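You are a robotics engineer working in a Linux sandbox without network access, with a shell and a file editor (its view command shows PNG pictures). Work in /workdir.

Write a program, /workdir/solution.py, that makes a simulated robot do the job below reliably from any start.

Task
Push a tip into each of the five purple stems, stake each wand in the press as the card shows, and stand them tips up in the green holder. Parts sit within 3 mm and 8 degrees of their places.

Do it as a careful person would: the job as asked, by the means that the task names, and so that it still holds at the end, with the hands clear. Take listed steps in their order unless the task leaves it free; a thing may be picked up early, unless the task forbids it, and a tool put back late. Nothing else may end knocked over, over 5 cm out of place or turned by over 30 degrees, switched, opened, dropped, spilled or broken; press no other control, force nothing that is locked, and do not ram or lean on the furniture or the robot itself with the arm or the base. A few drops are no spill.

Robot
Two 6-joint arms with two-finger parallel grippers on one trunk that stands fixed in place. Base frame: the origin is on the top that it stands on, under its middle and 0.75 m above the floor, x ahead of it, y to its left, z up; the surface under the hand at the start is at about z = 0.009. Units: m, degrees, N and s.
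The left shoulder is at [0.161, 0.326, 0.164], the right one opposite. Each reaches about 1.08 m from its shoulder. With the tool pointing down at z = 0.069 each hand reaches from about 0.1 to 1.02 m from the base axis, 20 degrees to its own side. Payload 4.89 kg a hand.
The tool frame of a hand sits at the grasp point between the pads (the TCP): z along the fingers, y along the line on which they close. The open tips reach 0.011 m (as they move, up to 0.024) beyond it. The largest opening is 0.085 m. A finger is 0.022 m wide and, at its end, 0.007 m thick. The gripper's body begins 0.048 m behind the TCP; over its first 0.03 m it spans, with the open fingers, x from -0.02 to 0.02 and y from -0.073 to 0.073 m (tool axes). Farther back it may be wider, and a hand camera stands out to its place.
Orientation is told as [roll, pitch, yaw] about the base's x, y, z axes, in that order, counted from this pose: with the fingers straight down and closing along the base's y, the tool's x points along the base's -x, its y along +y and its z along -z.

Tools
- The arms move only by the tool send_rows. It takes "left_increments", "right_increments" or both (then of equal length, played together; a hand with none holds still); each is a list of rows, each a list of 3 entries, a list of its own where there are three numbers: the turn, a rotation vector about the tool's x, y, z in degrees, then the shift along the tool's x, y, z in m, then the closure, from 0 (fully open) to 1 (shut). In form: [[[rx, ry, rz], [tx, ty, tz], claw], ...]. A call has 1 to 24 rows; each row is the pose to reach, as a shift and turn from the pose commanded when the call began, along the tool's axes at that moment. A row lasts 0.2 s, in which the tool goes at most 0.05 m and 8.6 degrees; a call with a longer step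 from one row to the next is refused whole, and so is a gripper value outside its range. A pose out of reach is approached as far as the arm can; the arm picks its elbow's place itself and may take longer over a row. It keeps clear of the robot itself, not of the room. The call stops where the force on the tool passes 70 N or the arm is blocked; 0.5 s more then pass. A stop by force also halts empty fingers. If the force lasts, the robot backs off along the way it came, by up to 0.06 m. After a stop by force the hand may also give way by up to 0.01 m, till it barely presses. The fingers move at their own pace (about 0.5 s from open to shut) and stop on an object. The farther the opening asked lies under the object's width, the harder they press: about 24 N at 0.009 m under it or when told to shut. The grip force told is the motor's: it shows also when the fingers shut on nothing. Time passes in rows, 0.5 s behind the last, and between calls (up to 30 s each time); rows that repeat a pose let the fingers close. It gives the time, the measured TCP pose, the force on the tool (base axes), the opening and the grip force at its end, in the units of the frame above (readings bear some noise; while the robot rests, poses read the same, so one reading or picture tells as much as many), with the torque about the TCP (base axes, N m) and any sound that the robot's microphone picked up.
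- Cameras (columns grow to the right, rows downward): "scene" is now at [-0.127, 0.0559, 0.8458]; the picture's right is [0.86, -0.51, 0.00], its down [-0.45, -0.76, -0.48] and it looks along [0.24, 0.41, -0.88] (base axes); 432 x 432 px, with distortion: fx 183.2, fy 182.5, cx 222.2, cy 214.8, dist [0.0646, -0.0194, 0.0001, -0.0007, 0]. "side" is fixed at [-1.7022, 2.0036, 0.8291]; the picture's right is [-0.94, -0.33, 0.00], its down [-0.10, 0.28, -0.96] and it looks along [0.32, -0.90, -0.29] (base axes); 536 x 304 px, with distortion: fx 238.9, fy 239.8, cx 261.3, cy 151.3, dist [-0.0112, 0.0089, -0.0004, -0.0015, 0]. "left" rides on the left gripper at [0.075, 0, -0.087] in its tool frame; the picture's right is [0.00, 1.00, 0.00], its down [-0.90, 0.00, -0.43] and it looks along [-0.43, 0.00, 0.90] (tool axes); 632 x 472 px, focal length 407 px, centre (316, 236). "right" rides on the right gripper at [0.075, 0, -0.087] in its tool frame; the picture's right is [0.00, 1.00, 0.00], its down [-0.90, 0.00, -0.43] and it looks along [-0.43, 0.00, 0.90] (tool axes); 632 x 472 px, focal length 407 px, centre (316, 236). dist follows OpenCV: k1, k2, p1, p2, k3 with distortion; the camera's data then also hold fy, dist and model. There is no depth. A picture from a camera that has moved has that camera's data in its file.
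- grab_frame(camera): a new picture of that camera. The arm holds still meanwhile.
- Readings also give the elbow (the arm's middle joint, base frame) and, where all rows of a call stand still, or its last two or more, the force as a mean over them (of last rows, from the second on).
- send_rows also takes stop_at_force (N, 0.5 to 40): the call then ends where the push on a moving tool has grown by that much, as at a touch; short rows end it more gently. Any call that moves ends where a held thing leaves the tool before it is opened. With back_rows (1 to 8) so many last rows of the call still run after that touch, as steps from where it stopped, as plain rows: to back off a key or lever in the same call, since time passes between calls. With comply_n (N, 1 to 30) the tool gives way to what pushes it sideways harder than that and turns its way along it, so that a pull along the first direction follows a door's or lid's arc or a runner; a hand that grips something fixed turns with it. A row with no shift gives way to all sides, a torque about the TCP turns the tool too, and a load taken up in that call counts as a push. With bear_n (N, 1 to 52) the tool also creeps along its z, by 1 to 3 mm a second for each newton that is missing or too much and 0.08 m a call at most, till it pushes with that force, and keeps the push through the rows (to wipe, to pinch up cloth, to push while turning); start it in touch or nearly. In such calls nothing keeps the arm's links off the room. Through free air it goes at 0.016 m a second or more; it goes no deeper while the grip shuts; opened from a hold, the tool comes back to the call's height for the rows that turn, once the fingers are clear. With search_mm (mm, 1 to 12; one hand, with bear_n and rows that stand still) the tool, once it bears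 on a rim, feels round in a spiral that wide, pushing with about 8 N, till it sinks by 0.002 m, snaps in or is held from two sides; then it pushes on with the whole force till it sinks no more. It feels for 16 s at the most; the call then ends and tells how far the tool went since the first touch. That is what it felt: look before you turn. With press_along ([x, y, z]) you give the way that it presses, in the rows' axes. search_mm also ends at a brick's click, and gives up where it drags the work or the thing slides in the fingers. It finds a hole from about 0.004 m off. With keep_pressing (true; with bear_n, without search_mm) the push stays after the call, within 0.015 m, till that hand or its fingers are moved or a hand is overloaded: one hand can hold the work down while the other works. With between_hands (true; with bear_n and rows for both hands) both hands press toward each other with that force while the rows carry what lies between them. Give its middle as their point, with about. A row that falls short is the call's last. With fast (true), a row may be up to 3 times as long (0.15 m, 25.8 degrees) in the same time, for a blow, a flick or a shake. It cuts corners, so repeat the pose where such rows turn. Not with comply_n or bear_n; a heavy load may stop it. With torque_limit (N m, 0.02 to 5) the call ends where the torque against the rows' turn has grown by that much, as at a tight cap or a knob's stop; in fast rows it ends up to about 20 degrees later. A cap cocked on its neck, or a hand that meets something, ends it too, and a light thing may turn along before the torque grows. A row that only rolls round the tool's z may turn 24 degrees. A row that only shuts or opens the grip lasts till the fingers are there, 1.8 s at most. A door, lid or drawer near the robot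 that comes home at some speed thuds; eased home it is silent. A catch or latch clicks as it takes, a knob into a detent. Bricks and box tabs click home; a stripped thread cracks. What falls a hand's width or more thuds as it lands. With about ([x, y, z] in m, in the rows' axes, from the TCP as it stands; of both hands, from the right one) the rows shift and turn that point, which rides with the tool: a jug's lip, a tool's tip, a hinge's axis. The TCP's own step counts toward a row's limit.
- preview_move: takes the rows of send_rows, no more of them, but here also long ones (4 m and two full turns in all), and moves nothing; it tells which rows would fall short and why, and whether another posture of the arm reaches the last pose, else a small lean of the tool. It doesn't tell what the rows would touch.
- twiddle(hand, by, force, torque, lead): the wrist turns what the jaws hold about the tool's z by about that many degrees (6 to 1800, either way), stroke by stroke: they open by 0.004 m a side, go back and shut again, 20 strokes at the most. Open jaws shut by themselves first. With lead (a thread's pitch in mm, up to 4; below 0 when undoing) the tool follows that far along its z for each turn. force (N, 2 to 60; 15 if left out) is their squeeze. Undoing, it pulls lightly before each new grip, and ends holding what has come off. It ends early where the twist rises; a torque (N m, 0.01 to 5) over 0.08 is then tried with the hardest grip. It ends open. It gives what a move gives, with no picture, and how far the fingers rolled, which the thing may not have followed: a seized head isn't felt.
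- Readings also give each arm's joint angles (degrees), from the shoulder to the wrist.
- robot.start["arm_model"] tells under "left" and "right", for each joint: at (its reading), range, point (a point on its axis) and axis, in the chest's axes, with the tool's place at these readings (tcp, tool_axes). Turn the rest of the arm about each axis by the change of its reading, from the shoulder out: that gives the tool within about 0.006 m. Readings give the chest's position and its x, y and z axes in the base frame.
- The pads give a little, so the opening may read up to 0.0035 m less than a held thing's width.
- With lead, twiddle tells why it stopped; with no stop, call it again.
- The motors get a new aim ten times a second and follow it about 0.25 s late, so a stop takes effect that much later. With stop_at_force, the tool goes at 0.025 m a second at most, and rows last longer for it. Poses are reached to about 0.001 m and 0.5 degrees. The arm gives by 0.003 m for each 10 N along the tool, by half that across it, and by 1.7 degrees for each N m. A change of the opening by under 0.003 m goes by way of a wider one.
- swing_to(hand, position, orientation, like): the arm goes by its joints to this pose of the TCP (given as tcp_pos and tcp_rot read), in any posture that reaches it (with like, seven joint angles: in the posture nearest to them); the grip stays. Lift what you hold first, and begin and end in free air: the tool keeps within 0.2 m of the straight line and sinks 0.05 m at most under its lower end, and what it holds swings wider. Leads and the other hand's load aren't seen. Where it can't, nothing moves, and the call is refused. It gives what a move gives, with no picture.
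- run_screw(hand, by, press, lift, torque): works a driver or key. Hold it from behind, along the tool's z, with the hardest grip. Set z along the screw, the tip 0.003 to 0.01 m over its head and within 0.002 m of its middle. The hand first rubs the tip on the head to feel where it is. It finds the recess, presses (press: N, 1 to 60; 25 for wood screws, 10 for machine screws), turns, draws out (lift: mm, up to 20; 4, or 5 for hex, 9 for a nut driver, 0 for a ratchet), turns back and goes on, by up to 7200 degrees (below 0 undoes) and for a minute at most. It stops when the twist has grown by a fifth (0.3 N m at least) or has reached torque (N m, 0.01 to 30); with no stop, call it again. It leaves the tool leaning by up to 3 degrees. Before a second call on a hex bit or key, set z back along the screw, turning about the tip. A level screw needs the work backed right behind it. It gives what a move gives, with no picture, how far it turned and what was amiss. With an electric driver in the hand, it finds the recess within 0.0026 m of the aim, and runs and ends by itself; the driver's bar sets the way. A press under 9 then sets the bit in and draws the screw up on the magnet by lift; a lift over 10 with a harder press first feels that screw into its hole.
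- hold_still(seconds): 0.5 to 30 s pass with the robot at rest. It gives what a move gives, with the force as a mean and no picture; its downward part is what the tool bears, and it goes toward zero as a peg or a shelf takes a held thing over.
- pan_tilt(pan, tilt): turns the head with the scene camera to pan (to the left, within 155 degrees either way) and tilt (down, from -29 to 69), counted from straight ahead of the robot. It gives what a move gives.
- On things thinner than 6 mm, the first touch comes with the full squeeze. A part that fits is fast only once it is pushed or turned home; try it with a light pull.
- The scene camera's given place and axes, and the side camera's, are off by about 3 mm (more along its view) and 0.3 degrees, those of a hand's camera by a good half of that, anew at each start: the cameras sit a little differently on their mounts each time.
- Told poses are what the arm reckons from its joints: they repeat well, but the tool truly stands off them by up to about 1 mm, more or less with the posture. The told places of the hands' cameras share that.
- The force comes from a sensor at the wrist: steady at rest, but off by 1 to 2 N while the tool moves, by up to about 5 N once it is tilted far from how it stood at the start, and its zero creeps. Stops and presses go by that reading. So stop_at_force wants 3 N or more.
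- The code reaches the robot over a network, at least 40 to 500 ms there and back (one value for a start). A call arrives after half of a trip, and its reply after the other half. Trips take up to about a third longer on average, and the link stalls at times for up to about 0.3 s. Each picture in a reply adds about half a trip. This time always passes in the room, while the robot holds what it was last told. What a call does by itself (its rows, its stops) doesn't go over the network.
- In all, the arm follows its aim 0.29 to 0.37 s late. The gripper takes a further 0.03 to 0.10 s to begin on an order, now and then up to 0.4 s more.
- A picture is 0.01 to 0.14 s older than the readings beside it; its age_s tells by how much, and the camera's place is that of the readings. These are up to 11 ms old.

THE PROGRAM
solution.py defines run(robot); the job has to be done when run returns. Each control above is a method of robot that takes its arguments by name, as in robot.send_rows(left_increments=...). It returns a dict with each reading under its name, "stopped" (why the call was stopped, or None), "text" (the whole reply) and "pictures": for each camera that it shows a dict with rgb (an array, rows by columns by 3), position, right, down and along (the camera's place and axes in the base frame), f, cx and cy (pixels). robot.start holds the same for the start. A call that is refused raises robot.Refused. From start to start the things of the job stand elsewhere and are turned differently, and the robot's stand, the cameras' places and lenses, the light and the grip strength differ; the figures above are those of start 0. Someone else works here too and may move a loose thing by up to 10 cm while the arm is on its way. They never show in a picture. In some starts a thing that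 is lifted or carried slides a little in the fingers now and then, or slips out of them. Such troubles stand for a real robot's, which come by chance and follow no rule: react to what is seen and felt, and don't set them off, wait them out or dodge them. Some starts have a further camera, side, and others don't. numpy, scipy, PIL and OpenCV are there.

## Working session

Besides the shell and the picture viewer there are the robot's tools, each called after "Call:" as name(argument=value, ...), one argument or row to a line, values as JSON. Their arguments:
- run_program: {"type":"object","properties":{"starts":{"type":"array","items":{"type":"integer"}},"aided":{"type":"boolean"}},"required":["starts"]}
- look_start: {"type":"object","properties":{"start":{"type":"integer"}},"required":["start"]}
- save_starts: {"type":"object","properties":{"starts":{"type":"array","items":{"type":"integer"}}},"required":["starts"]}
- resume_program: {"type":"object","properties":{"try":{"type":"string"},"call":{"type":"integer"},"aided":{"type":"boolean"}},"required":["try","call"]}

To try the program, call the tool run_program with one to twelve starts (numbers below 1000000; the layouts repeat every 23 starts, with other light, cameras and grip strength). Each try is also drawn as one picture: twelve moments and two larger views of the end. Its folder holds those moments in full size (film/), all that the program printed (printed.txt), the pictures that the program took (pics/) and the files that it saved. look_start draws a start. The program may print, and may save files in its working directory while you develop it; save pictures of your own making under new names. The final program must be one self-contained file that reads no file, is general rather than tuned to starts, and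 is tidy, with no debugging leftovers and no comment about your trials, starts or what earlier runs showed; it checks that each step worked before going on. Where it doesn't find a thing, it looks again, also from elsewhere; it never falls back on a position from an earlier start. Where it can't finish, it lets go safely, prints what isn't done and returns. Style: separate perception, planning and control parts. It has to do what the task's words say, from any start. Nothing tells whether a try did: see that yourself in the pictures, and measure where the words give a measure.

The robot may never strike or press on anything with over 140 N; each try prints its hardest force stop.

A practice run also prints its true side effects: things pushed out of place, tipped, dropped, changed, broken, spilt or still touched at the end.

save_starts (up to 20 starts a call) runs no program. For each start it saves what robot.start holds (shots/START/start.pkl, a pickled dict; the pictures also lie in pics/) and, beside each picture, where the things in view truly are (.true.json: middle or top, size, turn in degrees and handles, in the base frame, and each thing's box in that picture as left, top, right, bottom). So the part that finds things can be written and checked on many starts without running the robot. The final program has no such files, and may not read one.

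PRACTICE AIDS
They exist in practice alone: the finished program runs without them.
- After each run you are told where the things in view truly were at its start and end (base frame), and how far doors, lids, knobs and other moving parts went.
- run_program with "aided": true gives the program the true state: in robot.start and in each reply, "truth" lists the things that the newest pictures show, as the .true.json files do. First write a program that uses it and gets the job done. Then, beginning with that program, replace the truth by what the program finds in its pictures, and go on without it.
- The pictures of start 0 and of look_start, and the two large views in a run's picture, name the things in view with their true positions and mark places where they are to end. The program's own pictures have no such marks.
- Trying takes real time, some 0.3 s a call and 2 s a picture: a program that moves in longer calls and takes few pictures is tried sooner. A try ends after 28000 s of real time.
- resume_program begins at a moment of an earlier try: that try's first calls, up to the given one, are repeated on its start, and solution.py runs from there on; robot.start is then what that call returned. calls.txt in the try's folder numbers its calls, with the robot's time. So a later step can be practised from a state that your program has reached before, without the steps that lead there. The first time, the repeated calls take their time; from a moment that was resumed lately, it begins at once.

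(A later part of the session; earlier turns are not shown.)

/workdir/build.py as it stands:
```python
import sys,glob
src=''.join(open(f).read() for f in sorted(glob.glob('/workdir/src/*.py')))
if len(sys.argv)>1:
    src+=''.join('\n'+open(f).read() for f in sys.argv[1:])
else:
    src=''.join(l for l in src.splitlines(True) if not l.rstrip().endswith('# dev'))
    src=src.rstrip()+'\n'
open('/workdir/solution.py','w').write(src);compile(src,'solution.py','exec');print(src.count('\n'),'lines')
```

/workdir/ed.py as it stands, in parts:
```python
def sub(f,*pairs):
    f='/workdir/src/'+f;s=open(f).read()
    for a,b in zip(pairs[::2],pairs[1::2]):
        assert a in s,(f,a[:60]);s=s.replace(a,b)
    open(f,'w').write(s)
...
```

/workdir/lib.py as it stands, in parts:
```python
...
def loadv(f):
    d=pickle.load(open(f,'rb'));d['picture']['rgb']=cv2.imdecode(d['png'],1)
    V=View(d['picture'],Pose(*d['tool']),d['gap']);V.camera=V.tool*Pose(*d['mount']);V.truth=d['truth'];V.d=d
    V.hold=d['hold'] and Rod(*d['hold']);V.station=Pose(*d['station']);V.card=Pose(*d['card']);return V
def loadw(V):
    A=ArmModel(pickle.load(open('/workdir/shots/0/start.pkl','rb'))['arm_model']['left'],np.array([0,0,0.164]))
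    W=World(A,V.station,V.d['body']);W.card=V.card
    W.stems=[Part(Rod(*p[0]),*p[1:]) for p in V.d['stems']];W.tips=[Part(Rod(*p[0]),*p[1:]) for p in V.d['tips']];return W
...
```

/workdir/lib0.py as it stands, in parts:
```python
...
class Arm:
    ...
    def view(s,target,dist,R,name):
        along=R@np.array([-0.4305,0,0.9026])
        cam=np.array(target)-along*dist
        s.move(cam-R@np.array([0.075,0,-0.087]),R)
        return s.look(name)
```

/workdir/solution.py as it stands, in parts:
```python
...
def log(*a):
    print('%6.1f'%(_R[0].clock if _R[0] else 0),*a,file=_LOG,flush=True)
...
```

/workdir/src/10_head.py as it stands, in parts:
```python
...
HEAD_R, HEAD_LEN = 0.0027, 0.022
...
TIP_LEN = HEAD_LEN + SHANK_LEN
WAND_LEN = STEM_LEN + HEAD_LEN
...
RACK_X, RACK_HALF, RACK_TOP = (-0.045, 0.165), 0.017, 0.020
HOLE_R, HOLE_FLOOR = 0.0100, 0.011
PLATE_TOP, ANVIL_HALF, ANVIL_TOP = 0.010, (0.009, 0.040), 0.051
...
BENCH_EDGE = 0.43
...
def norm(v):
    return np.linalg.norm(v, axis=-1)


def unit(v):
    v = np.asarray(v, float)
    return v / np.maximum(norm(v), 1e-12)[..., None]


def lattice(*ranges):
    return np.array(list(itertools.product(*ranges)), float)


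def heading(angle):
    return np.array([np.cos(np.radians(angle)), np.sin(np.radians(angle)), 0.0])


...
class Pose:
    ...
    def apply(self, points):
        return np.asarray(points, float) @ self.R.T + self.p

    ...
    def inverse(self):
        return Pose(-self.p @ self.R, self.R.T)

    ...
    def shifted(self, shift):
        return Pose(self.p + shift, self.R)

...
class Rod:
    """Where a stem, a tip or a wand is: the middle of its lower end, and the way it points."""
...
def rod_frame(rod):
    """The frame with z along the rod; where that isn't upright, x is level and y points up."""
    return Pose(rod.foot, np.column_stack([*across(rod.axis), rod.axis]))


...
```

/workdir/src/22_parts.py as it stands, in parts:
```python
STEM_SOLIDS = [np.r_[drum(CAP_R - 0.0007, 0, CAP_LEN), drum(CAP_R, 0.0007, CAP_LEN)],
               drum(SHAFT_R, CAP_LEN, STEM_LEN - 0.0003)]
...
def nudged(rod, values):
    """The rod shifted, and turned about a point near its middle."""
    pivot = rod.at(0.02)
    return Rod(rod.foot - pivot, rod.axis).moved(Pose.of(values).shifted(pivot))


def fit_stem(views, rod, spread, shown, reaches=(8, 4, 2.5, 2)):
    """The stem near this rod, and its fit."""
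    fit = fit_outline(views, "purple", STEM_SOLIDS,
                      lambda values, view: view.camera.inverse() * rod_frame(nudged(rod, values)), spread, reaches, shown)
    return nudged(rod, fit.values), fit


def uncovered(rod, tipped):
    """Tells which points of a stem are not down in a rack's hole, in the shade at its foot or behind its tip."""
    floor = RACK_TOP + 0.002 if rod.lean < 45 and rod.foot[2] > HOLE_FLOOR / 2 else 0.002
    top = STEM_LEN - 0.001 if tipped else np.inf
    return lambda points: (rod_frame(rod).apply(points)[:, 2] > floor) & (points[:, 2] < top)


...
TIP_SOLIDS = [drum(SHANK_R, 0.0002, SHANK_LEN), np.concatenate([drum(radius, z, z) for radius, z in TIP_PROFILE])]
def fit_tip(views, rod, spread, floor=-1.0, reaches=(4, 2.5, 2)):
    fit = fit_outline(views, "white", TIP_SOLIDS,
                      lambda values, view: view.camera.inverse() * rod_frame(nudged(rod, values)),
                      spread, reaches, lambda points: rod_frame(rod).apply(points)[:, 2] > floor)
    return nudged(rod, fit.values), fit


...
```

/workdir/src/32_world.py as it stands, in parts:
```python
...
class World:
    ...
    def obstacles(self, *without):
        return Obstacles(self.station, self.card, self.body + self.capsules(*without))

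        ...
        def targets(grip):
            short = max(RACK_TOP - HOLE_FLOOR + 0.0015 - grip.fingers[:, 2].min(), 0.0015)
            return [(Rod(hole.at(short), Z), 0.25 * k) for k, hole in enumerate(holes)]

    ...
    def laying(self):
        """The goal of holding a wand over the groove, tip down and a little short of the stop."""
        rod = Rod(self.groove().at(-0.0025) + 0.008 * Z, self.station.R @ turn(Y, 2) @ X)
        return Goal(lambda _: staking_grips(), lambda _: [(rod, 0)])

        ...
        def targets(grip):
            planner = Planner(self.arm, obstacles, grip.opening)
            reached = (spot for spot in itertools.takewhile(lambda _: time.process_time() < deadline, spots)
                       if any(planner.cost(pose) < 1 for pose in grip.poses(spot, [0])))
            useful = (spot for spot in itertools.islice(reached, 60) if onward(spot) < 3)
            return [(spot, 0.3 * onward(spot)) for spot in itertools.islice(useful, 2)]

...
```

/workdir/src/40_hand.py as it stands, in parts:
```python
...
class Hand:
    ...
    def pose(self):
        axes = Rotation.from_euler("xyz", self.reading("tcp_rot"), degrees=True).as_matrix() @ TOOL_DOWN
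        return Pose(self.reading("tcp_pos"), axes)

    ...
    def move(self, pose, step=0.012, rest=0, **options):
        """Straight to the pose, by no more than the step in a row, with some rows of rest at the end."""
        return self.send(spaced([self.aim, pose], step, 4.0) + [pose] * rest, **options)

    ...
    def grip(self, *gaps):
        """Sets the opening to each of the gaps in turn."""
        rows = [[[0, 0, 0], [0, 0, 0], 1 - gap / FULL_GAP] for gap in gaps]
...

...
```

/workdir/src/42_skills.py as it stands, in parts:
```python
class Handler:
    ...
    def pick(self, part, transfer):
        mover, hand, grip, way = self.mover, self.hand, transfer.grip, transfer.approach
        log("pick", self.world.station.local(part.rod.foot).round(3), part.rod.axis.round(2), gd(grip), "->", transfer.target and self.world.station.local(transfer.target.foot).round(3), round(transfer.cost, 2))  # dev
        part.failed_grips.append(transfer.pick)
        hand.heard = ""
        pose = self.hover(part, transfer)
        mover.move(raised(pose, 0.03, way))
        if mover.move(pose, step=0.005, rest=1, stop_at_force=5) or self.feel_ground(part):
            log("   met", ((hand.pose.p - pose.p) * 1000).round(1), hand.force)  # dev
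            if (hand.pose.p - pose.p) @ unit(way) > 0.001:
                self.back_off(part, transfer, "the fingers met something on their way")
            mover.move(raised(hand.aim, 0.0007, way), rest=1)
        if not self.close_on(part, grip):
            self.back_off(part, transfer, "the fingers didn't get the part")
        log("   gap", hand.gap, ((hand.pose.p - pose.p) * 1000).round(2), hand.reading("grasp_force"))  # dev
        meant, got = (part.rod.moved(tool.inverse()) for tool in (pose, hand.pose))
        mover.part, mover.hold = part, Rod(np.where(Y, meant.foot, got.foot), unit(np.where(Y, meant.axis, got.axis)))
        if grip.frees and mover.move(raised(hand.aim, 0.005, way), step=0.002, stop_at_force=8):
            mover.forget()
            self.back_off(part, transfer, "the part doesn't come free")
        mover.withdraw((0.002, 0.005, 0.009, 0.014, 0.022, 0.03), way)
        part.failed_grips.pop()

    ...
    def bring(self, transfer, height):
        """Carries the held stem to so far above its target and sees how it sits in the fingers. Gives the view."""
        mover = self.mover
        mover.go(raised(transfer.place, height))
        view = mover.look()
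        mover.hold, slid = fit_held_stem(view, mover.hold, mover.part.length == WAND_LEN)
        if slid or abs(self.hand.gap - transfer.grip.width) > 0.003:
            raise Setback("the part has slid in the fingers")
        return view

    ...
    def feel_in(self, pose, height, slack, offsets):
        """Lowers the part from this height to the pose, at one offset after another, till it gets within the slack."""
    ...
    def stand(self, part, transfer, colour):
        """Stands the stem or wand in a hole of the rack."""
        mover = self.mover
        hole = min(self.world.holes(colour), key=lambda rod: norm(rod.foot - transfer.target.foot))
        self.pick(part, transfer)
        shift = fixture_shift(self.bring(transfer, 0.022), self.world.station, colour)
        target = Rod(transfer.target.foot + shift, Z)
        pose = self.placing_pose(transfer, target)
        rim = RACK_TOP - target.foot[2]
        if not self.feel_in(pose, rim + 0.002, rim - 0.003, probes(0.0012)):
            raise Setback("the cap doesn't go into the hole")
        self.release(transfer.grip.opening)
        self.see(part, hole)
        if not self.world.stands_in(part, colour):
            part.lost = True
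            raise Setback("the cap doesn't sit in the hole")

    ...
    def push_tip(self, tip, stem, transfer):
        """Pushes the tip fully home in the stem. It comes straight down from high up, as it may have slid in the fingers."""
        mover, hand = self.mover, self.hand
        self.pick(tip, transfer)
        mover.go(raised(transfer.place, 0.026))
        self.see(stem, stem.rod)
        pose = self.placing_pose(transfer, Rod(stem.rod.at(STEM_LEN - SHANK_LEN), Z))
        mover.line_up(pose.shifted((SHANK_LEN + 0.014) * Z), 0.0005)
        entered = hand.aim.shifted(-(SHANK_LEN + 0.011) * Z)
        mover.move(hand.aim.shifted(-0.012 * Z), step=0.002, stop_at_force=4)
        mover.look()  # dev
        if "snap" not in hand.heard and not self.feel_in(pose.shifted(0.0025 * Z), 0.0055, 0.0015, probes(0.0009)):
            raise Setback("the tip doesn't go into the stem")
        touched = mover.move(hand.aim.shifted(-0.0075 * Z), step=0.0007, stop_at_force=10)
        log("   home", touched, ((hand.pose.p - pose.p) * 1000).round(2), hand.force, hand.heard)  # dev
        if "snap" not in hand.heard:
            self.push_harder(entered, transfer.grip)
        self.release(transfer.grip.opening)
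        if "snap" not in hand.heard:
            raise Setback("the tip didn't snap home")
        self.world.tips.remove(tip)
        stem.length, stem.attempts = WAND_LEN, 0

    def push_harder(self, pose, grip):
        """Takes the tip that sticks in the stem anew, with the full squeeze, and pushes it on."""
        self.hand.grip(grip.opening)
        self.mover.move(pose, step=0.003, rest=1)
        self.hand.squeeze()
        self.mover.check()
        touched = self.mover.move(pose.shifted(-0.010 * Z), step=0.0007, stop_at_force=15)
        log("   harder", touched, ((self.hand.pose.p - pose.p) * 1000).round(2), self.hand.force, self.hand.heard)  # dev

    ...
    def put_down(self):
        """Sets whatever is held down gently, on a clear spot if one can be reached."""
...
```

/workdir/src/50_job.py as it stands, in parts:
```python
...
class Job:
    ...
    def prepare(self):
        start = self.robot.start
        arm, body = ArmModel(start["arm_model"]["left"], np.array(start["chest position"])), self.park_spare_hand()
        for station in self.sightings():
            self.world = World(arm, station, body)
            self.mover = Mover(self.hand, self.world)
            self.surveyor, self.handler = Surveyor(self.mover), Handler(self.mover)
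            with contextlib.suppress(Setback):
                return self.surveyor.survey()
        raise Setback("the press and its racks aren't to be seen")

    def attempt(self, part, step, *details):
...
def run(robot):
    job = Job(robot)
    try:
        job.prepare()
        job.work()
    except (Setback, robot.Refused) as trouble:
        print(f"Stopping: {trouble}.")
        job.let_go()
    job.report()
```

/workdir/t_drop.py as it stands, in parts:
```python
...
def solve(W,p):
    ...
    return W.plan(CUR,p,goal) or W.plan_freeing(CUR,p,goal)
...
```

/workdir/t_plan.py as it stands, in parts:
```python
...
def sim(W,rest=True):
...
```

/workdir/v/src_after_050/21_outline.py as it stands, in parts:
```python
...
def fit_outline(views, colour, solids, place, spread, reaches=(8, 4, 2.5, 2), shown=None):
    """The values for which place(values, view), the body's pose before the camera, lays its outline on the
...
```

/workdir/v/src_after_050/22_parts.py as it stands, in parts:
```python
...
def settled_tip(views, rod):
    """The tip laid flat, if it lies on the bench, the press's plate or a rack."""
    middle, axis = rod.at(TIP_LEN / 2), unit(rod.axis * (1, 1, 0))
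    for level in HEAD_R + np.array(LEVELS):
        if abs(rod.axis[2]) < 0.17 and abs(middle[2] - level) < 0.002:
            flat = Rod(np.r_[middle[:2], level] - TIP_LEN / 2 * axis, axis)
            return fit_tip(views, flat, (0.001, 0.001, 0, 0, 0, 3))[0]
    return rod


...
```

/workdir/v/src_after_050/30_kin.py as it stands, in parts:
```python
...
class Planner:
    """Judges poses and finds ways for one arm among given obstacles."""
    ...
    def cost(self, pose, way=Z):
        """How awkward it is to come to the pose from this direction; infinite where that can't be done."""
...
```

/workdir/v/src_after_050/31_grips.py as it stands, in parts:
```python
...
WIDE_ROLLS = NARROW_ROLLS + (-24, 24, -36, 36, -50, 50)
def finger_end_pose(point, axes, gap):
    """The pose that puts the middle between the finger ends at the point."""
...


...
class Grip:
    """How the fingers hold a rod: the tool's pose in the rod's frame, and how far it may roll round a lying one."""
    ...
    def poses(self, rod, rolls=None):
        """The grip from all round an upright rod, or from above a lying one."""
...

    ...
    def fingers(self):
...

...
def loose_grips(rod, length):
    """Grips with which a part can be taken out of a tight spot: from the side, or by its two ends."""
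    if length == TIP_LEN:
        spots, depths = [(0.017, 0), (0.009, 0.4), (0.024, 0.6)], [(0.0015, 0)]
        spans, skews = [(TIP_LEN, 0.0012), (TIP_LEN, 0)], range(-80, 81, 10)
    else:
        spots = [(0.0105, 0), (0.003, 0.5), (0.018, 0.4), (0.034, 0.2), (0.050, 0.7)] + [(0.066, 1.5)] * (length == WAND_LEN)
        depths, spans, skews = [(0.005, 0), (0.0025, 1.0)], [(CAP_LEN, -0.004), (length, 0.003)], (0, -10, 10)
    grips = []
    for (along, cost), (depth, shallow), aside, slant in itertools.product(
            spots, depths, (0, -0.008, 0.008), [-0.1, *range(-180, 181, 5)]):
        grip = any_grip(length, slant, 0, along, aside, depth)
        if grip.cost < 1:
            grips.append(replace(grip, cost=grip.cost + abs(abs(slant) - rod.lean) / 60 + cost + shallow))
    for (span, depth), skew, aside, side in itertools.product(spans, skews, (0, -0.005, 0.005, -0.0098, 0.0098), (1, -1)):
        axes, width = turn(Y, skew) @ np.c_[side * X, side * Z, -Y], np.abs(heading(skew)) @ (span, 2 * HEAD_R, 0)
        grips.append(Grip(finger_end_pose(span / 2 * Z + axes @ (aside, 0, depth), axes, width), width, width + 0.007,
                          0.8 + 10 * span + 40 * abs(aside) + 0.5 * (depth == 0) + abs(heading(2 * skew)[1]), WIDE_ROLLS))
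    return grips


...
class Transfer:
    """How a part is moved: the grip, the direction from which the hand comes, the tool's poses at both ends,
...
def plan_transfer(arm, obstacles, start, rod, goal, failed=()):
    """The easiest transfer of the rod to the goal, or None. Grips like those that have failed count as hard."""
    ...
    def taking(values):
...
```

```bash
cd /workdir; python3 build.py; python3 -m pyflakes solution.py 2>&1 | head; awk 'length>124{print FILENAME": "FNR": "length}' solution.py | wc -l; awk 'length>120' solution.py | wc -l; awk '{if(length>m)m=length}END{print m}' solution.py; python3 - <<'E'
import ast,re,collections
s=open('/workdir/solution.py').read();t=ast.parse(s)
names=set()
for n in ast.walk(t):
    if isinstance(n,(ast.FunctionDef,ast.ClassDef)): names.add(n.name)
    if isinstance(n,ast.Name) and isinstance(n.ctx,ast.Store) and n.id.isupper(): names.add(n.id)
    if isinstance(n,ast.alias): names.add(n.asname or n.name)
    if isinstance(n,ast.Attribute) and isinstance(n.ctx,ast.Store): names.add(n.attr)
print([n for n in names if len(re.findall(r'\b'+n+r'\b',s))<2])
# unused locals
for f in ast.walk(t):
    if isinstance(f,ast.FunctionDef):
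        st={n.id for n in ast.walk(f) if isinstance(n,ast.Name) and isinstance(n.ctx,ast.Store)}|{a.arg for a in f.args.args}
        ld={n.id for n in ast.walk(f) if isinstance(n,ast.Name) and isinstance(n.ctx,ast.Load)}
        u=st-ld-{'_','self'}
        if u: print(f.name,u)
print(re.findall(r'\blog\(|record\(|\bgd\(|live\(',s))
E
cat src/20_view.py src/21_outline.py
```

```text
2278 lines
python3.13: No module named pyflakes
12
36
130
['__mul__', 'HOLE_R', 'run']
stand {'mover'}
push_tip {'touched'}
push_harder {'touched'}
[]
# ======================================================================
# Perception
# ======================================================================

class View:
    """One picture and where it was taken from; for the hand's camera also the tool's pose and opening."""

    OPPONENTS = {"purple": (0.45, -1, 0.55), "yellow": (0.5, 0.5, -1), "green": (-0.6, 1, -0.4)}
    COARSE = 4

    def __init__(self, picture, tool=None, gap=FULL_GAP):
        self.rgb = np.asarray(picture["rgb"])
        self.size = np.array(self.rgb.shape[1::-1])
        axes = np.c_[picture["right"], picture["down"], picture["along"]]
        self.camera = Pose(np.array(picture["position"], float), Rotation.from_matrix(axes).as_matrix())
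        self.focal = np.array([picture["f"], picture.get("fy", picture["f"])])
        self.centre = np.array([picture["cx"], picture["cy"]]) - 0.5
        self.distortion = np.array(picture.get("dist", np.zeros(5)), float)
        self.tool, self.gap, self.depth = tool, gap, None
        pixels = self.rgb[::4, ::4].reshape(-1, 3).astype(np.float32) + 1
        pale = pixels[(pixels.min(1) > 0.6 * pixels.max(1)) & (pixels.min(1) > 50) & (pixels.max(1) < 250)]
        self.gains = np.median(pale[:, 1:2] / pale, axis=0) if len(pale) else np.ones(3, np.float32)

    def from_tool(self):
        """The same view in the tool's frame."""
        view = copy.copy(self)
        view.tool, view.camera = Pose.of(np.zeros(6)), self.tool.inverse() * self.camera
        return view

    def balanced(self):
        return cv2.GaussianBlur(self.rgb * self.gains, (0, 0), 0.7)

    def strength(self, colour):
        """How much of the colour each pixel has, on a scale that mixes evenly across an edge."""
        if colour == "white":
            return self.balanced().min(-1)
        return self.balanced() @ np.float32(self.OPPONENTS[colour])

    def mask(self, colour):
        red, green, blue = np.moveaxis(self.balanced(), -1, 0)
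        lead, share = {"purple": (np.minimum(1.6 * (red - green), blue - green), 0.028),
                       "yellow": (np.minimum(red, green) - blue, 0.16),
                       "green": (green - np.maximum(red, blue), 0.08),
                       "red": (red - green - 1.5 * np.abs(green - blue), 0.05)}[colour]
        return lead > share * (red + green + blue) + 3.5

    def pixels(self, seen):
        """Where points given in the camera's frame lie in a picture without distortion."""
        return self.centre + self.focal * seen[..., :2] / np.maximum(seen[..., 2:], 1e-3)

    def project(self, points):
        return self.pixels(self.camera.local(points))

    def rays(self, pixels):
        flat = ((np.asarray(pixels, float) - self.centre) / self.focal).reshape(-1, 1, 2)
        flat = cv2.undistortPoints(flat, np.eye(3), self.distortion)[:, 0]
        return unit(np.c_[flat, np.ones(len(flat))] @ self.camera.R.T)

    def screen(self, station):
        """Notes for a coarse grid of pixels how far one sees there before the press or its hoses come in the way."""
        columns, rows = (np.arange(0, size + self.COARSE, self.COARSE) for size in self.size)
        rays, eye = self.rays(lattice(rows, columns)[:, ::-1]), self.camera.p
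        depth, slowness = np.full(len(rays), 9.0), 1 / (rays @ station.R + 1e-12)
        for box in press_boxes():
            ends = (np.reshape(box, (3, 2)).T - station.local(eye))[:, None] * slowness
            near, far = ends.min(0).max(-1), ends.max(0).min(-1)
            depth = np.where((0 < near) & (near < far), np.minimum(depth, near), depth)
        for start, end, radius in press_tubes(station):
            for centre in np.linspace(start, end, 2 + int(norm(end - start) / 0.006)) - eye:
                near = rays @ centre
                depth = np.where((0 < near) & (centre @ centre - near ** 2 < radius ** 2), np.minimum(depth, near), depth)
        self.depth = depth.reshape(len(rows), len(columns))
        return self

    def unscreened(self, seen):
        """Which of the points, given in the camera's frame, don't lie behind the press or its hoses."""
        if self.depth is None:
            return np.ones(seen.shape[:-1], bool)
        cells = np.round(np.clip(self.pixels(seen), 0, self.size) / self.COARSE).astype(int)
        return norm(seen) < self.depth[cells[..., 1], cells[..., 0]] + 0.008

    def on_level(self, pixels, height):
        rays = self.rays(pixels)
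        return self.camera.p + rays * ((height - self.camera.p[2]) / np.minimum(rays[:, 2:], -1e-3))


def blobs(mask, least):
    """The pixels (column, row) of each patch that has at least so many."""
    labels, _ = ndimage.label(mask)
    patches = [np.argwhere(labels[box] == k)[:, ::-1] + (box[1].start, box[0].start)
               for k, box in enumerate(ndimage.find_objects(labels), 1)]
    return [patch for patch in patches if len(patch) >= least]


def sight_station(views):
    """The station's rough pose from the longest green and yellow bars on the bench, or None."""
    bars = {}
    for view, colour in itertools.product(views, ("green", "yellow")):
        for patch in blobs(ndimage.binary_closing(view.mask(colour), iterations=2), 40):
            points = view.on_level(patch, 0.7 * RACK_TOP)
            along = np.linalg.eigh(np.cov(points.T))[1][:, -1]
            along *= np.sign(along[0])
            axes = np.c_[along, np.cross(Z, along), Z]
            low, high = np.percentile(points @ axes, [1, 99], axis=0)
            length, width = (high - low)[:2]
            if 0.10 < length < 0.25 and 0.02 < width < min(0.065, length / 2.5) and norm(points[0]) < 1.2:
                bars.setdefault(colour, []).append((abs(length - np.ptp(RACK_X)), axes @ (low + high) / 2, along))
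    best = {colour: min(found, key=lambda bar: bar[0]) for colour, found in bars.items()}
    if not best:
        return None
    colour = min(best, key=lambda name: best[name][0])
    _, middle, along = best[colour]
    if len(best) == 2 and max(bar[0] for bar in best.values()) < 0.02:
        along = unit(np.cross(best["yellow"][1] - best["green"][1], Z))
    axes = np.c_[along, np.cross(Z, along), Z]
    return Pose((middle - axes @ (np.mean(RACK_X), RACK_Y[colour], 0)) * (1, 1, 0), axes)


def block(x, y, z):
    return lattice(x, y, z)


def drum(radius, low, high):
    """Corners of a many-sided prism round the z axis."""
    ring = radius * np.array([heading(angle) for angle in range(0, 360, 10)])
    return np.r_[ring + low * Z, ring + high * Z]


def gripper_solids(gap):
    """Convex pieces round what the gripper hides from its own camera, in the tool's frame."""
    end, inner = finger_reach(gap), gap / 2
    pad = block((-PAD_HALF, PAD_HALF), (inner + 0.001, inner + PAD_THICK + 0.001), (end - PAD_LEN, end + 0.001))
    back = block((-0.009, 0.009), (inner + 0.002, inner + 0.016), (end - 0.055, end - 0.005))
    links = np.r_[block((-0.016, 0.016), (inner + 0.001, inner + 0.034), (end - 0.055, end - 0.037)),
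                  block((-0.020, 0.020), (0.008, 0.068 + 0.11 * gap), [-0.072])]
    return [solid * (1, side, 1) for solid in (pad, back, links) for side in (1, -1)]


def hull_of(pixels):
    """Indices of the convex hull's corners, and the outward normals of the sides that follow them."""
    corners = cv2.convexHull(pixels.astype(np.float32), returnPoints=False)[:, 0]
    sides = unit(pixels[np.roll(corners, -1)] - pixels[corners])
    normals = sides[:, ::-1] * (1, -1)
    return corners, normals * np.sign(((pixels[corners] - pixels.mean(0)) * normals).sum())


def outside(points, pixels):
    """How far the points lie outside the convex hull of the pixels."""
    corners, normals = hull_of(pixels)
    return (points @ normals.T - (pixels[corners] * normals).sum(1)).max(-1)


def in_sight(view, pixels, border=4):
    """Which pixels lie in the picture and not behind the gripper."""
    seen = np.all((pixels > border) & (pixels < view.size - 1 - border), axis=-1)
    for solid in gripper_solids(view.gap):
        seen &= outside(pixels, view.project(view.tool.apply(solid))) > 0
    return seen


def outline(view, solids, seen, spacing=2.5):
    """Points along the outline of a body of convex pieces that has this pose before the camera: in the body's
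    frame, in the picture, and their outward normals there."""
    flats = [view.pixels(seen.apply(solid)) for solid in solids]
    found = []
    for solid, flat in zip(solids, flats):
        corners, normals = hull_of(flat)
        loop = np.r_[corners, corners[0]]
        marks = np.r_[0, np.cumsum(norm(np.diff(flat[loop], axis=0)))]
        count = int(np.clip(marks[-1] / spacing, 4, 400))
        place = np.interp((np.arange(count) + 0.5) * marks[-1] / count, marks, range(len(loop)))
        side, share = place.astype(int), place[:, None] % 1
        points = solid[loop[side]] * (1 - share) + solid[loop[side + 1]] * share
        pixels = view.pixels(seen.apply(points))
        keep = in_sight(view, pixels) & (seen.apply(points)[:, 2] > 0.02) & view.unscreened(seen.apply(points))
        for other in flats:
            if other is not flat:
                keep &= outside(pixels, other) > 1.0
        found.append((points[keep], pixels[keep], normals[side][keep]))
    return tuple(np.concatenate(part) for part in zip(*found))


def sample(image, pixels):
    return ndimage.map_coordinates(image, [pixels[..., 1], pixels[..., 0]], order=1, mode="nearest", output=float)


def find_edges(image, pixels, normals, reach):
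    """Along each normal, where the image falls most steeply: how far out that is, and by how much a pixel."""
    steps = np.arange(-reach - 2, reach + 2.1, 0.5)
    profiles = sample(image, pixels[:, None] + steps[:, None] * normals[:, None])
    fall = -2 * ndimage.gaussian_filter1d(profiles, 1.4, axis=1, order=1, mode="nearest")
    peak = 4 + np.argmax(fall[:, 4:-4], axis=1)
    before, at, after = (fall[np.arange(len(peak)), peak + k] for k in (-1, 0, 1))
    offsets = steps[peak] + 0.25 * (after - before) / np.maximum(2 * at - before - after, 1e-6)
    return np.clip(offsets, -reach, reach), at * (at >= np.maximum(before, after))


@dataclass
class Fit:
    """The fitted values, the points of the body's outline that were looked for, and by how many pixels
    each misses an edge."""
    values: np.ndarray
    points: np.ndarray
    misses: np.ndarray

    def support(self, low=-np.inf, high=np.inf, unseen=0.0):
        """The share of the outline between two heights of the body that lies on an edge."""
        some = self.misses[(self.points[:, 2] >= low) & (self.points[:, 2] <= high)]
        return float(np.mean(some < 1.3)) if len(some) > 3 else unseen

    def error(self):
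        """From 0 for a long outline that lies on its edges to 4 for none."""
        return float(np.mean(np.minimum(np.r_[self.misses, [2] * 4], 2) ** 2))


def fit_outline(views, colour, solids, place, spread, reaches=(8, 4, 2.5, 2), shown=None):
    """The values for which place(values, view), the body's pose before the camera, lays its outline on the
    colour's edges. The values are expected to lie within about the spread of zero.
    shown(points) tells which points of the body can be seen."""
    spread = np.asarray(spread, float)
    images = [view.strength(colour) for view in views]
    scaled = np.zeros(len(spread) + 1)
    for reach in reaches:
        matches = []
        for view, image in zip(views, images):
            points, pixels, normals = outline(view, solids, place(scaled[:-1] * spread, view))
            if shown is not None:
                points, pixels, normals = (part[shown(points)] for part in (points, pixels, normals))
            offsets, falls = find_edges(image, pixels, normals, reach)
            matches.append((view, points, pixels + offsets[:, None] * normals, normals, falls))
        trust = np.clip(np.concatenate([match[-1] for match in matches]) / 4 - 0.4, 0, 1)
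        if trust.sum() < 8:
            return Fit(scaled[:-1] * spread, np.concatenate([match[1] for match in matches]), trust + np.inf)

        def misses(guess):
            return np.concatenate([
                ((view.pixels(place(guess[:-1] * spread, view).apply(points)) - edges) * normals).sum(1)
                for view, points, edges, normals, _ in matches]) + 0.15 * guess[-1]

        for _ in range(4):
            miss = misses(scaled)
            slopes = np.array([misses(scaled + 0.01 * step) - miss for step in np.eye(len(scaled))]) / 0.01
            weights = trust / (1 + (miss / (0.3 * reach)) ** 2)
            scaled -= np.linalg.solve(slopes * weights @ slopes.T + np.eye(len(scaled)), slopes * weights @ miss + scaled)
    FITS.append((matches, misses(scaled), trust, scaled[-1] * 0.15))  # dev
    del FITS[:-3]  # dev
    return Fit(scaled[:-1] * spread, np.concatenate([match[1] for match in matches]),
               np.where(trust > 0, np.abs(misses(scaled)), np.inf))


FITS = []  # dev
RACK_SOLIDS = [block(RACK_X, (-RACK_HALF, RACK_HALF), (0, RACK_TOP))]
GROOVE_BANKS = [block((-ANVIL_HALF[0], ANVIL_HALF[0]), sides, [ANVIL_TOP])
                for sides in ((0.0025, GROOVE_Y - GROOVE_HALF), (GROOVE_Y + GROOVE_HALF, ANVIL_HALF[1]))]


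def on_rack_top(points):
    return points[:, 2] > RACK_TOP - 1e-4


def before_trigger(points):
    """Which edges of the anvil stand out against the black trigger."""
    return (points[:, 0] < -0.003) & (points[:, 1] < TRIGGER_Y[1] - 0.003)


def level_pose(values):
    """From a shift and a turn about the vertical."""
    return Pose(np.array(values[:3]), turn(Z, values[3]))


def fit_fixture(views, name, guess, spread, reaches):
    """The pose of a rack, or of the press, and the support for it."""
    def place(values, view):
        return view.camera.inverse() * guess * level_pose(values)

    if name == "press":
        fit = fit_outline(views, "white", GROOVE_BANKS, place, spread, reaches, before_trigger)
    else:
        fit = fit_outline(views, name, RACK_SOLIDS, place, spread, reaches, on_rack_top)
    return guess * level_pose(fit.values), fit.support()


def calibrate(views, rack, turn_spread):
    """The camera's pose on the tool and the yellow rack's pose, from views of the rack from all round."""
    def place(values, view):
        return (view.tool * CAMERA_MOUNT * Pose.of(values[:6])).inverse() * rack * level_pose(values[6:])

    spread = (0.002, 0.002, 0.003, 0.3, 0.3, 0.3, 0.01, 0.01, 0.0003, turn_spread)
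    fit = fit_outline(views, "yellow", RACK_SOLIDS, place, spread, (16, 8, 4, 2.5, 2))
    return CAMERA_MOUNT * Pose.of(fit.values[:6]), rack * level_pose(fit.values[6:]), fit.support()


def fixture_shift(view, station, name):
    """How far a rack or the press seems to lie off its place in this view; the arm's posture makes the difference."""
    guess = station * Pose(RACK_Y.get(name, 0) * Y, np.eye(3))
    pose, support = fit_fixture([view], name, guess, (0.001, 0.001, 0.00002, 0.01), (5, 3, 2))
    log("   shift", name, ((pose.p - guess.p) * 1000).round(2), round(support, 2))  # dev
    return (pose.p - guess.p) * (support > 0.6 and norm(pose.p - guess.p) < 0.0016)
```

```bash
cd /workdir; grep -nv '# dev$' src/*.py | awk -F: '{l=$0; sub(/^[^:]*:[0-9]*:/,"",l); if(length(l)>120) print substr($1,5,2)":"$2":"l}'
```

```text
20:71:                depth = np.where((0 < near) & (centre @ centre - near ** 2 < radius ** 2), np.minimum(depth, near), depth)
21:126:            scaled -= np.linalg.solve(slopes * weights @ slopes.T + np.eye(len(scaled)), slopes * weights @ miss + scaled)
22:22:                      lambda values, view: view.camera.inverse() * rod_frame(nudged(rod, values)), spread, reaches, shown)
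22:67:        return [(self.view.rays(spot[::-1])[0], CAP_R * self.view.focal[0] / (depth[tuple(spot)] + 1)) for spot in spots]
22:91:            scores = sum(np.maximum(shadow.votes(shafts), -0.5).mean(1) for shadow in shadows) - 9 * (shafts[:, -1, 2] < -0.002)
22:119:        resting, fit = fit_stem(views, resting, (0.003, 0.003, 0.0003, 0, 0, 5), uncovered(resting, tipped), (8, 5, 3, 2))
22:237:            ends, misses = zip(*(crossing(np.array([first, second]), np.array(rays)) for rays in zip(one, other[::order])))
22:250:        edges = [find_edges(view.strength("white"), pixels + side * 0.0016 * metre, side * unit(metre), 3)[0] for side in (1, -1)]
22:272:            flat, _ = fit_tip(views, Rod(np.r_[middle[:2], level] - TIP_LEN / 2 * axis, axis), (0.002, 0.002, 0, 0, 0, 5))
30:223:        return min(((self.cost(pose, way) + 0.5, way) for way in (back, back + Z, back * (1, 1, 0.3))), key=lambda pair: pair[0])
30:248:        shares = np.linspace(0, 1, 2 + int(max(norm(goal.p - start.p) / 0.008, np.degrees(np.abs(q1 - q0)).max() / 2.5)))
30:256:        ways = [Z, -pose.R[:, 2]] + [unit(heading(angle) + rise * Z) for angle in range(0, 360, 45) for rise in (0.2, 1.5)]
30:257:        ends = sorted((pose.shifted(far * way) for way in ways for far in (0.03, 0.08)), key=self.clearance, reverse=True)
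30:303:    """The pose so far above this one, or off it in another direction, that a part between the fingers stays between them."""
30:317:    return [np.zeros(3)] + [size * radius * heading(angle + 30 * size) for size in (1, 2) for angle in range(0, 360, 60)]
31:62:    places += [(0.046, aside, 0.0105, 1.2 + 50 * abs(aside)) for aside in ((0, -0.005, 0.005) if rod.lean < 30 else (0,))]
31:92:        return [side_grip(slant, 0.013 + 0.005 * sin, 0.002 * sin, 2 * HEAD_R, 0.015, abs(slant) / 40 + 0.1 * (slant > 0))
31:125:        spots = [(0.0105, 0), (0.003, 0.5), (0.018, 0.4), (0.034, 0.2), (0.050, 0.7)] + [(0.066, 1.5)] * (length == WAND_LEN)
31:133:    for (span, depth), skew, aside, side in itertools.product(spans, skews, (0, -0.005, 0.005, -0.0098, 0.0098), (1, -1)):
31:136:                          0.8 + 10 * span + 40 * abs(aside) + 0.5 * (depth == 0) + abs(heading(2 * skew)[1]), WIDE_ROLLS))
31:195:        return room, Transfer(grip.cost - 400 * values[5] - 1000 * min(room, 0.0015) - 200 * min(room, 0.005), grip, back, pose)
31:200:        room, transfer = taking(differential_evolution(lambda values: taking(values)[1].cost, bounds, maxiter=50, popsize=12,
32:102:                   for grip in goal.grips(Rod(hole.foot, X)) for target, _ in goal.targets(grip) for pose in grip.poses(target))
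32:110:        places = self.station.apply(lattice(np.arange(-0.16, 0.23, 0.03), np.arange(-0.24, BENCH_EDGE - 0.07, 0.02), [0.024]))
32:121:        """A transfer that lays the part where it can be taken up for the goal, or else at least be gripped with ease."""
32:171:            return sum(Planner(self.arm, obstacles, transfer.grip.opening).cost(transfer.pick, transfer.approach) == np.inf
32:180:        order = sorted(filter(reserved.get, loose), key=lambda part: part.attempts - reserved[part].cost - part.rod.lean / 45)
40:18:    costs = [max(norm(b.p - a.p) / step, norm((a.inverse() * b).rotvec()) / twist, 1e-9) for a, b in zip(path, path[1:])]
40:120:        """Holds a thin part lightly, so that it doesn't jump. The fingers come from the opening, and were shut before."""
41:11:        return Planner(self.world.arm, self.world.obstacles(self.part), self.hand.gap if gap is None else gap, load, caution)
41:98:    ROUND = [((0.08, 0.30, 0.02), 180, 25, 0.30), ((0.06, 0.29, 0.02), 135, 42, 0.21), ((0.03, 0.30, 0.02), 90, 25, 0.28),
41:143:        new = [rod for rod in found if all(norm(rod.at(CAP_LEN / 2) - part.rod.at(CAP_LEN / 2)) > CAP_R for part in known)]
41:175:        last = [world.station.local(part.rod.foot) * (1, 1, 0) + 0.01 * Z for part in world.stems + world.tips if part.lost]
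42:146:        """Pushes the tip fully home in the stem. It comes straight down from high up, as it may have slid in the fingers."""
42:193:        if not self.feel_in(pose, 0.008, 0.0015, [step * press.R[:, 1] for step in (0, -0.0008, 0.0008, -0.0016, 0.0016)]):
50:139:            holes = [hole for hole in holes if plan_transfer(world.arm, world.obstacles(wand), start, hole, world.laying())]
```

```bash
cd /workdir; cp -r src v/src_prewrap; cat > x.py <<'E'
from ed import *
sub('10_head.py','HOLE_R, HOLE_FLOOR = 0.0100, 0.011','HOLE_FLOOR = 0.011')
sub('20_view.py','''                depth = np.where((0 < near) & (centre @ centre - near ** 2 < radius ** 2), np.minimum(depth, near), depth)
''','''                hit = (0 < near) & (centre @ centre - near ** 2 < radius ** 2)
                depth = np.where(hit, np.minimum(depth, near), depth)
''')
sub('21_outline.py','''            scaled -= np.linalg.solve(slopes * weights @ slopes.T + np.eye(len(scaled)), slopes * weights @ miss + scaled)
''','''            curvature = slopes * weights @ slopes.T + np.eye(len(scaled))
            scaled -= np.linalg.solve(curvature, slopes * weights @ miss + scaled)
''')
sub('22_parts.py','''    fit = fit_outline(views, "purple", STEM_SOLIDS,
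                      lambda values, view: view.camera.inverse() * rod_frame(nudged(rod, values)), spread, reaches, shown)
''','''    fit = fit_outline(views, "purple", STEM_SOLIDS, placing(rod), spread, reaches, shown)
''','''def fit_stem(''','''def placing(rod):
    """For fits: gives the pose of the nudged rod before a view's camera."""
    return lambda values, view: view.camera.inverse() * rod_frame(nudged(rod, values))


def fit_stem(''','''    fit = fit_outline(views, "white", TIP_SOLIDS,
                      lambda values, view: view.camera.inverse() * rod_frame(nudged(rod, values)),
                      spread, reaches, lambda points''','''    fit = fit_outline(views, "white", TIP_SOLIDS, placing(rod), spread, reaches,
                      lambda points''',
'''(depth[tuple(spot)] + 1)) for spot in spots]''','''(depth[tuple(spot)] + 1))
                for spot in spots]''',
''' for shadow in shadows) - 9 * (shafts[:, -1, 2] < -0.002)''',''' for shadow in shadows)
            scores -= 9 * (shafts[:, -1, 2] < -0.002)''',
'''(0.003, 0.003, 0.0003, 0, 0, 5), uncovered(resting, tipped), (8, 5, 3, 2))''','''(0.003, 0.003, 0.0003, 0, 0, 5), uncovered(resting, tipped),
                                (8, 5, 3, 2))''',
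'''np.array(rays)) for rays in zip(one, other[::order])))''','''np.array(rays))
                                 for rays in zip(one, other[::order])))''',
'''side * unit(metre), 3)[0] for side in (1, -1)]''','''side * unit(metre), 3)[0]
                 for side in (1, -1)]''',
'''            flat, _ = fit_tip(views, Rod(np.r_[middle[:2], level] - TIP_LEN / 2 * axis, axis), (0.002, 0.002, 0, 0, 0, 5))
''','''            flat = Rod(np.r_[middle[:2], level] - TIP_LEN / 2 * axis, axis)
            flat, _ = fit_tip(views, flat, (0.002, 0.002, 0, 0, 0, 5))
''')
sub('30_kin.py','''        return min(((self.cost(pose, way) + 0.5, way) for way in (back, back + Z, back * (1, 1, 0.3))), key=lambda pair: pair[0])
''','''        ways = (back, back + Z, back * (1, 1, 0.3))
        return min(((self.cost(pose, way) + 0.5, way) for way in ways), key=lambda pair: pair[0])
''','''        shares = np.linspace(0, 1, 2 + int(max(norm(goal.p - start.p) / 0.008, np.degrees(np.abs(q1 - q0)).max() / 2.5)))
''','''        steps = max(norm(goal.p - start.p) / 0.008, np.degrees(np.abs(q1 - q0)).max() / 2.5)
        shares = np.linspace(0, 1, 2 + int(steps))
''','''        ways = [Z, -pose.R[:, 2]] + [unit(heading(angle) + rise * Z) for angle in range(0, 360, 45) for rise in (0.2, 1.5)]
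        ends = sorted((pose.shifted(far * way) for way in ways for far in (0.03, 0.08)), key=self.clearance, reverse=True)
''','''        slopes = [unit(heading(angle) + rise * Z) for angle in range(0, 360, 45) for rise in (0.2, 1.5)]
        ends = [pose.shifted(far * way) for way in [Z, -pose.R[:, 2]] + slopes for far in (0.03, 0.08)]
        ends.sort(key=self.clearance, reverse=True)
''','''"""The pose so far above this one, or off it in another direction, that a part between the fingers stays between them."""''',
'''"""The pose so far above this one, or off it another way; a part between the fingers stays between them."""''',
'''heading(angle + 30 * size) for size in (1, 2) for angle in range(0, 360, 60)]''','''heading(angle + 30 * size)
                            for size in (1, 2) for angle in range(0, 360, 60)]''')
sub('31_grips.py','''1.2 + 50 * abs(aside)) for aside in ((0''','''1.2 + 50 * abs(aside))
               for aside in ((0''','''2 * HEAD_R, 0.015, abs(slant) / 40 + 0.1 * (slant > 0))''','''2 * HEAD_R, 0.015,
                          abs(slant) / 40 + 0.1 * (slant > 0))''',
'''(0.050, 0.7)] + [(0.066, 1.5)] * (length == WAND_LEN)''','''(0.050, 0.7)]
        spots += [(0.066, 1.5)] * (length == WAND_LEN)''',
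'''    for (span, depth), skew, aside, side in itertools.product(spans, skews, (0, -0.005, 0.005, -0.0098, 0.0098), (1, -1)):''',
'''    for (span, depth), skew, aside, side in itertools.product(
            spans, skews, (0, -0.005, 0.005, -0.0098, 0.0098), (1, -1)):''',
'''        grips.append(Grip(finger_end_pose(span / 2 * Z + axes @ (aside, 0, depth), axes, width), width, width + 0.007,
                          0.8 + 10 * span + 40 * abs(aside) + 0.5 * (depth == 0) + abs(heading(2 * skew)[1]), WIDE_ROLLS))
''','''        cost = 0.8 + 10 * span + 40 * abs(aside) + 0.5 * (depth == 0) + abs(heading(2 * skew)[1])
        grips.append(Grip(finger_end_pose(span / 2 * Z + axes @ (aside, 0, depth), axes, width), width, width + 0.007,
                          cost, WIDE_ROLLS))
''','''        return room, Transfer(grip.cost - 400 * values[5] - 1000 * min(room, 0.0015) - 200 * min(room, 0.005), grip, back, pose)
''','''        cost = grip.cost - 400 * values[5] - 1000 * min(room, 0.0015) - 200 * min(room, 0.005)
        return room, Transfer(cost, grip, back, pose)
''','''        room, transfer = taking(differential_evolution(lambda values: taking(values)[1].cost, bounds, maxiter=50, popsize=12,
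                                                       tol=0, seed=seed, polish=False).x)
''','''        room, transfer = taking(differential_evolution(lambda values: taking(values)[1].cost, bounds,
                                                       maxiter=50, popsize=12, tol=0, seed=seed, polish=False).x)
''')
sub('32_world.py','''for target, _ in goal.targets(grip) for pose in grip.poses(target))''','''
                   for target, _ in goal.targets(grip) for pose in grip.poses(target))''','X)) \n','X))\n',
'''        places = self.station.apply(lattice(np.arange(-0.16, 0.23, 0.03), np.arange(-0.24, BENCH_EDGE - 0.07, 0.02), [0.024]))
''','''        places = self.station.apply(
            lattice(np.arange(-0.16, 0.23, 0.03), np.arange(-0.24, BENCH_EDGE - 0.07, 0.02), [0.024]))
''','''can be taken up for the goal, or else at least be gripped with ease."""''','''can be taken up for the goal, or at least be gripped with ease."""''',
'''            return sum(Planner(self.arm, obstacles, transfer.grip.opening).cost(transfer.pick, transfer.approach) == np.inf
                       for other, transfer in reserved.items() if transfer and other is not part)
''','''            costs = [Planner(self.arm, obstacles, transfer.grip.opening).cost(transfer.pick, transfer.approach)
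                     for other, transfer in reserved.items() if transfer and other is not part]
            return costs.count(np.inf)
''','''loose), key=lambda part: part.attempts''','''loose),
                       key=lambda part: part.attempts''')
sub('40_hand.py','''/ twist, 1e-9) for a, b in''','''/ twist, 1e-9)
             for a, b in''','''"""Holds a thin part lightly, so that it doesn't jump. The fingers come from the opening, and were shut before."""''',
'''"""Holds a thin part lightly, so that it doesn't jump. The fingers were shut, and come from the opening."""''')
sub('41_mover.py','''        return Planner(self.world.arm, self.world.obstacles(self.part), self.hand.gap if gap is None else gap, load, caution)
''','''        return Planner(self.world.arm, self.world.obstacles(self.part), gap or self.hand.gap, load, caution)
''','''    ROUND = [((0.08, 0.30, 0.02), 180, 25, 0.30), ((0.06, 0.29, 0.02), 135, 42, 0.21), ((0.03, 0.30, 0.02), 90, 25, 0.28),
             ((0.03, 0.30, 0.02), 0, 25, 0.27), ((0.05, 0.31, 0.02), -90, 25, 0.27)]
''','''    ROUND = [((0.08, 0.30, 0.02), 180, 25, 0.30), ((0.06, 0.29, 0.02), 135, 42, 0.21),
             ((0.03, 0.30, 0.02), 90, 25, 0.28), ((0.03, 0.30, 0.02), 0, 25, 0.27), ((0.05, 0.31, 0.02), -90, 25, 0.27)]
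''','''for rod in found if all(norm''','''for rod in found
               if all(norm''','''+ 0.01 * Z for part in world.stems + world.tips if part.lost]''','''+ 0.01 * Z
                for part in world.stems + world.tips if part.lost]''')
sub('42_skills.py','''"""Pushes the tip fully home in the stem. It comes straight down from high up, as it may have slid in the fingers."""''',
'''"""Pushes the tip home in the stem. It comes straight down from high up, as it may have slid in the fingers."""''',
'''        if not self.feel_in(pose, 0.008, 0.0015, [step * press.R[:, 1] for step in (0, -0.0008, 0.0008, -0.0016, 0.0016)]):
''','''        offsets = [step * press.R[:, 1] for step in (0, -0.0008, 0.0008, -0.0016, 0.0016)]
        if not self.feel_in(pose, 0.008, 0.0015, offsets):
''','''        mover = self.mover
        hole = min''','''        hole = min''','touched = mover.move(hand.aim.shifted(-0.0075','mover.move(hand.aim.shifted(-0.0075','"   home", touched,','"   home",',
'touched = self.mover.move(pose.shifted(-0.010','self.mover.move(pose.shifted(-0.010','"   harder", touched,','"   harder",')
sub('50_job.py','''            holes = [hole for hole in holes if plan_transfer(world.arm, world.obstacles(wand), start, hole, world.laying())]
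''','''            holes = [hole for hole in holes
                     if plan_transfer(world.arm, world.obstacles(wand), start, hole, world.laying())]
''','''        with contextlib.suppress(Setback):
            if self.mover and self.mover.part:
                self.handler.put_down()
''','''        for _ in range(3):
            with contextlib.suppress(Setback, self.robot.Refused):
                if self.mover and self.mover.part:
                    self.handler.put_down()
''','''    except (Setback, robot.Refused) as trouble:
        print(f"Stopping: {trouble}.")
''','''    except Exception as trouble:  # whatever it is, the part in the hand has to be set down
        print(f"Stopping: {trouble!r}.")
        log(traceback.format_exc())  # dev
''')
E
python3 x.py; python3 build.py; awk 'length>120' solution.py; grep -n ' $' solution.py; timeout 100 python3 tw.py 1 4; cat > x.py <<'E'
from t_plan import *
for s in (17,28,30,31):
    f=sorted(glob.glob('runs/047_start%d/v*.pkl'%s))[6];W=loadw(loadv(f));print(s,sim(W,False))
for s in (56,):
    f=sorted(glob.glob('runs/050_start%d/v*.pkl'%s))[6];W=loadw(loadv(f));print(s,sim(W,False))
E
timeout 250 python3 x.py
```

```text
2308 lines
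1 0.42 [ 19 309   3] 175 aside end28-9 c4.0  2s, PUSH s90@20+1 c1.6  1s,
2 0.47 [ 31 364  23] 68 PUSH s-65@19-3 c1.5  1s,
3 0.47 [ 65 311   3] 172 aside end28-9 c3.7  2s, PUSH s90@20+1 c1.4  1s,
17 s-35@46-3n/c2.8/h0 s0@36+0/c0.7/h1 s0@36+0/c0.1/h2 s0@36+0/c0.1/h3 s0@36+0/c0.1/h4 7s
28 s60@36+2/c1.7/h1 s-30@36+1/c1.6/h2 s0@36+0/c0.4/h3 s0@36+0/c0.3/h4 6s
30 s30@36+1/c0.9/h0 s0@36+0/c0.1/h1 s0@36+0/c0.1/h2 s0@36+0/c0.0/h3 s0@36+0/c0.0/h4 6s
31 s0@36+0/c0.1/h0 s0@36+0/c0.1/h1 s0@36+0/c0.1/h2 s0@36+0/c0.1/h3 5s
56 s75@36+4/c2.3/h1 s15@36+1/c0.7/h0 s0@36+0/c0.1/h2 s0@36+0/c0.1/h3 s0@36+0/c0.0/h4 7s
```

```bash
cd /workdir; sed -i 's/step=0.002, stop_at_force=8)/step=0.002, stop_at_force=15)/' src/42_skills.py; python3 build.py; cp solution.py v/final_a.py; rm -rf v/src_a; cp -r src v/src_a
```

```text
2308 lines
```

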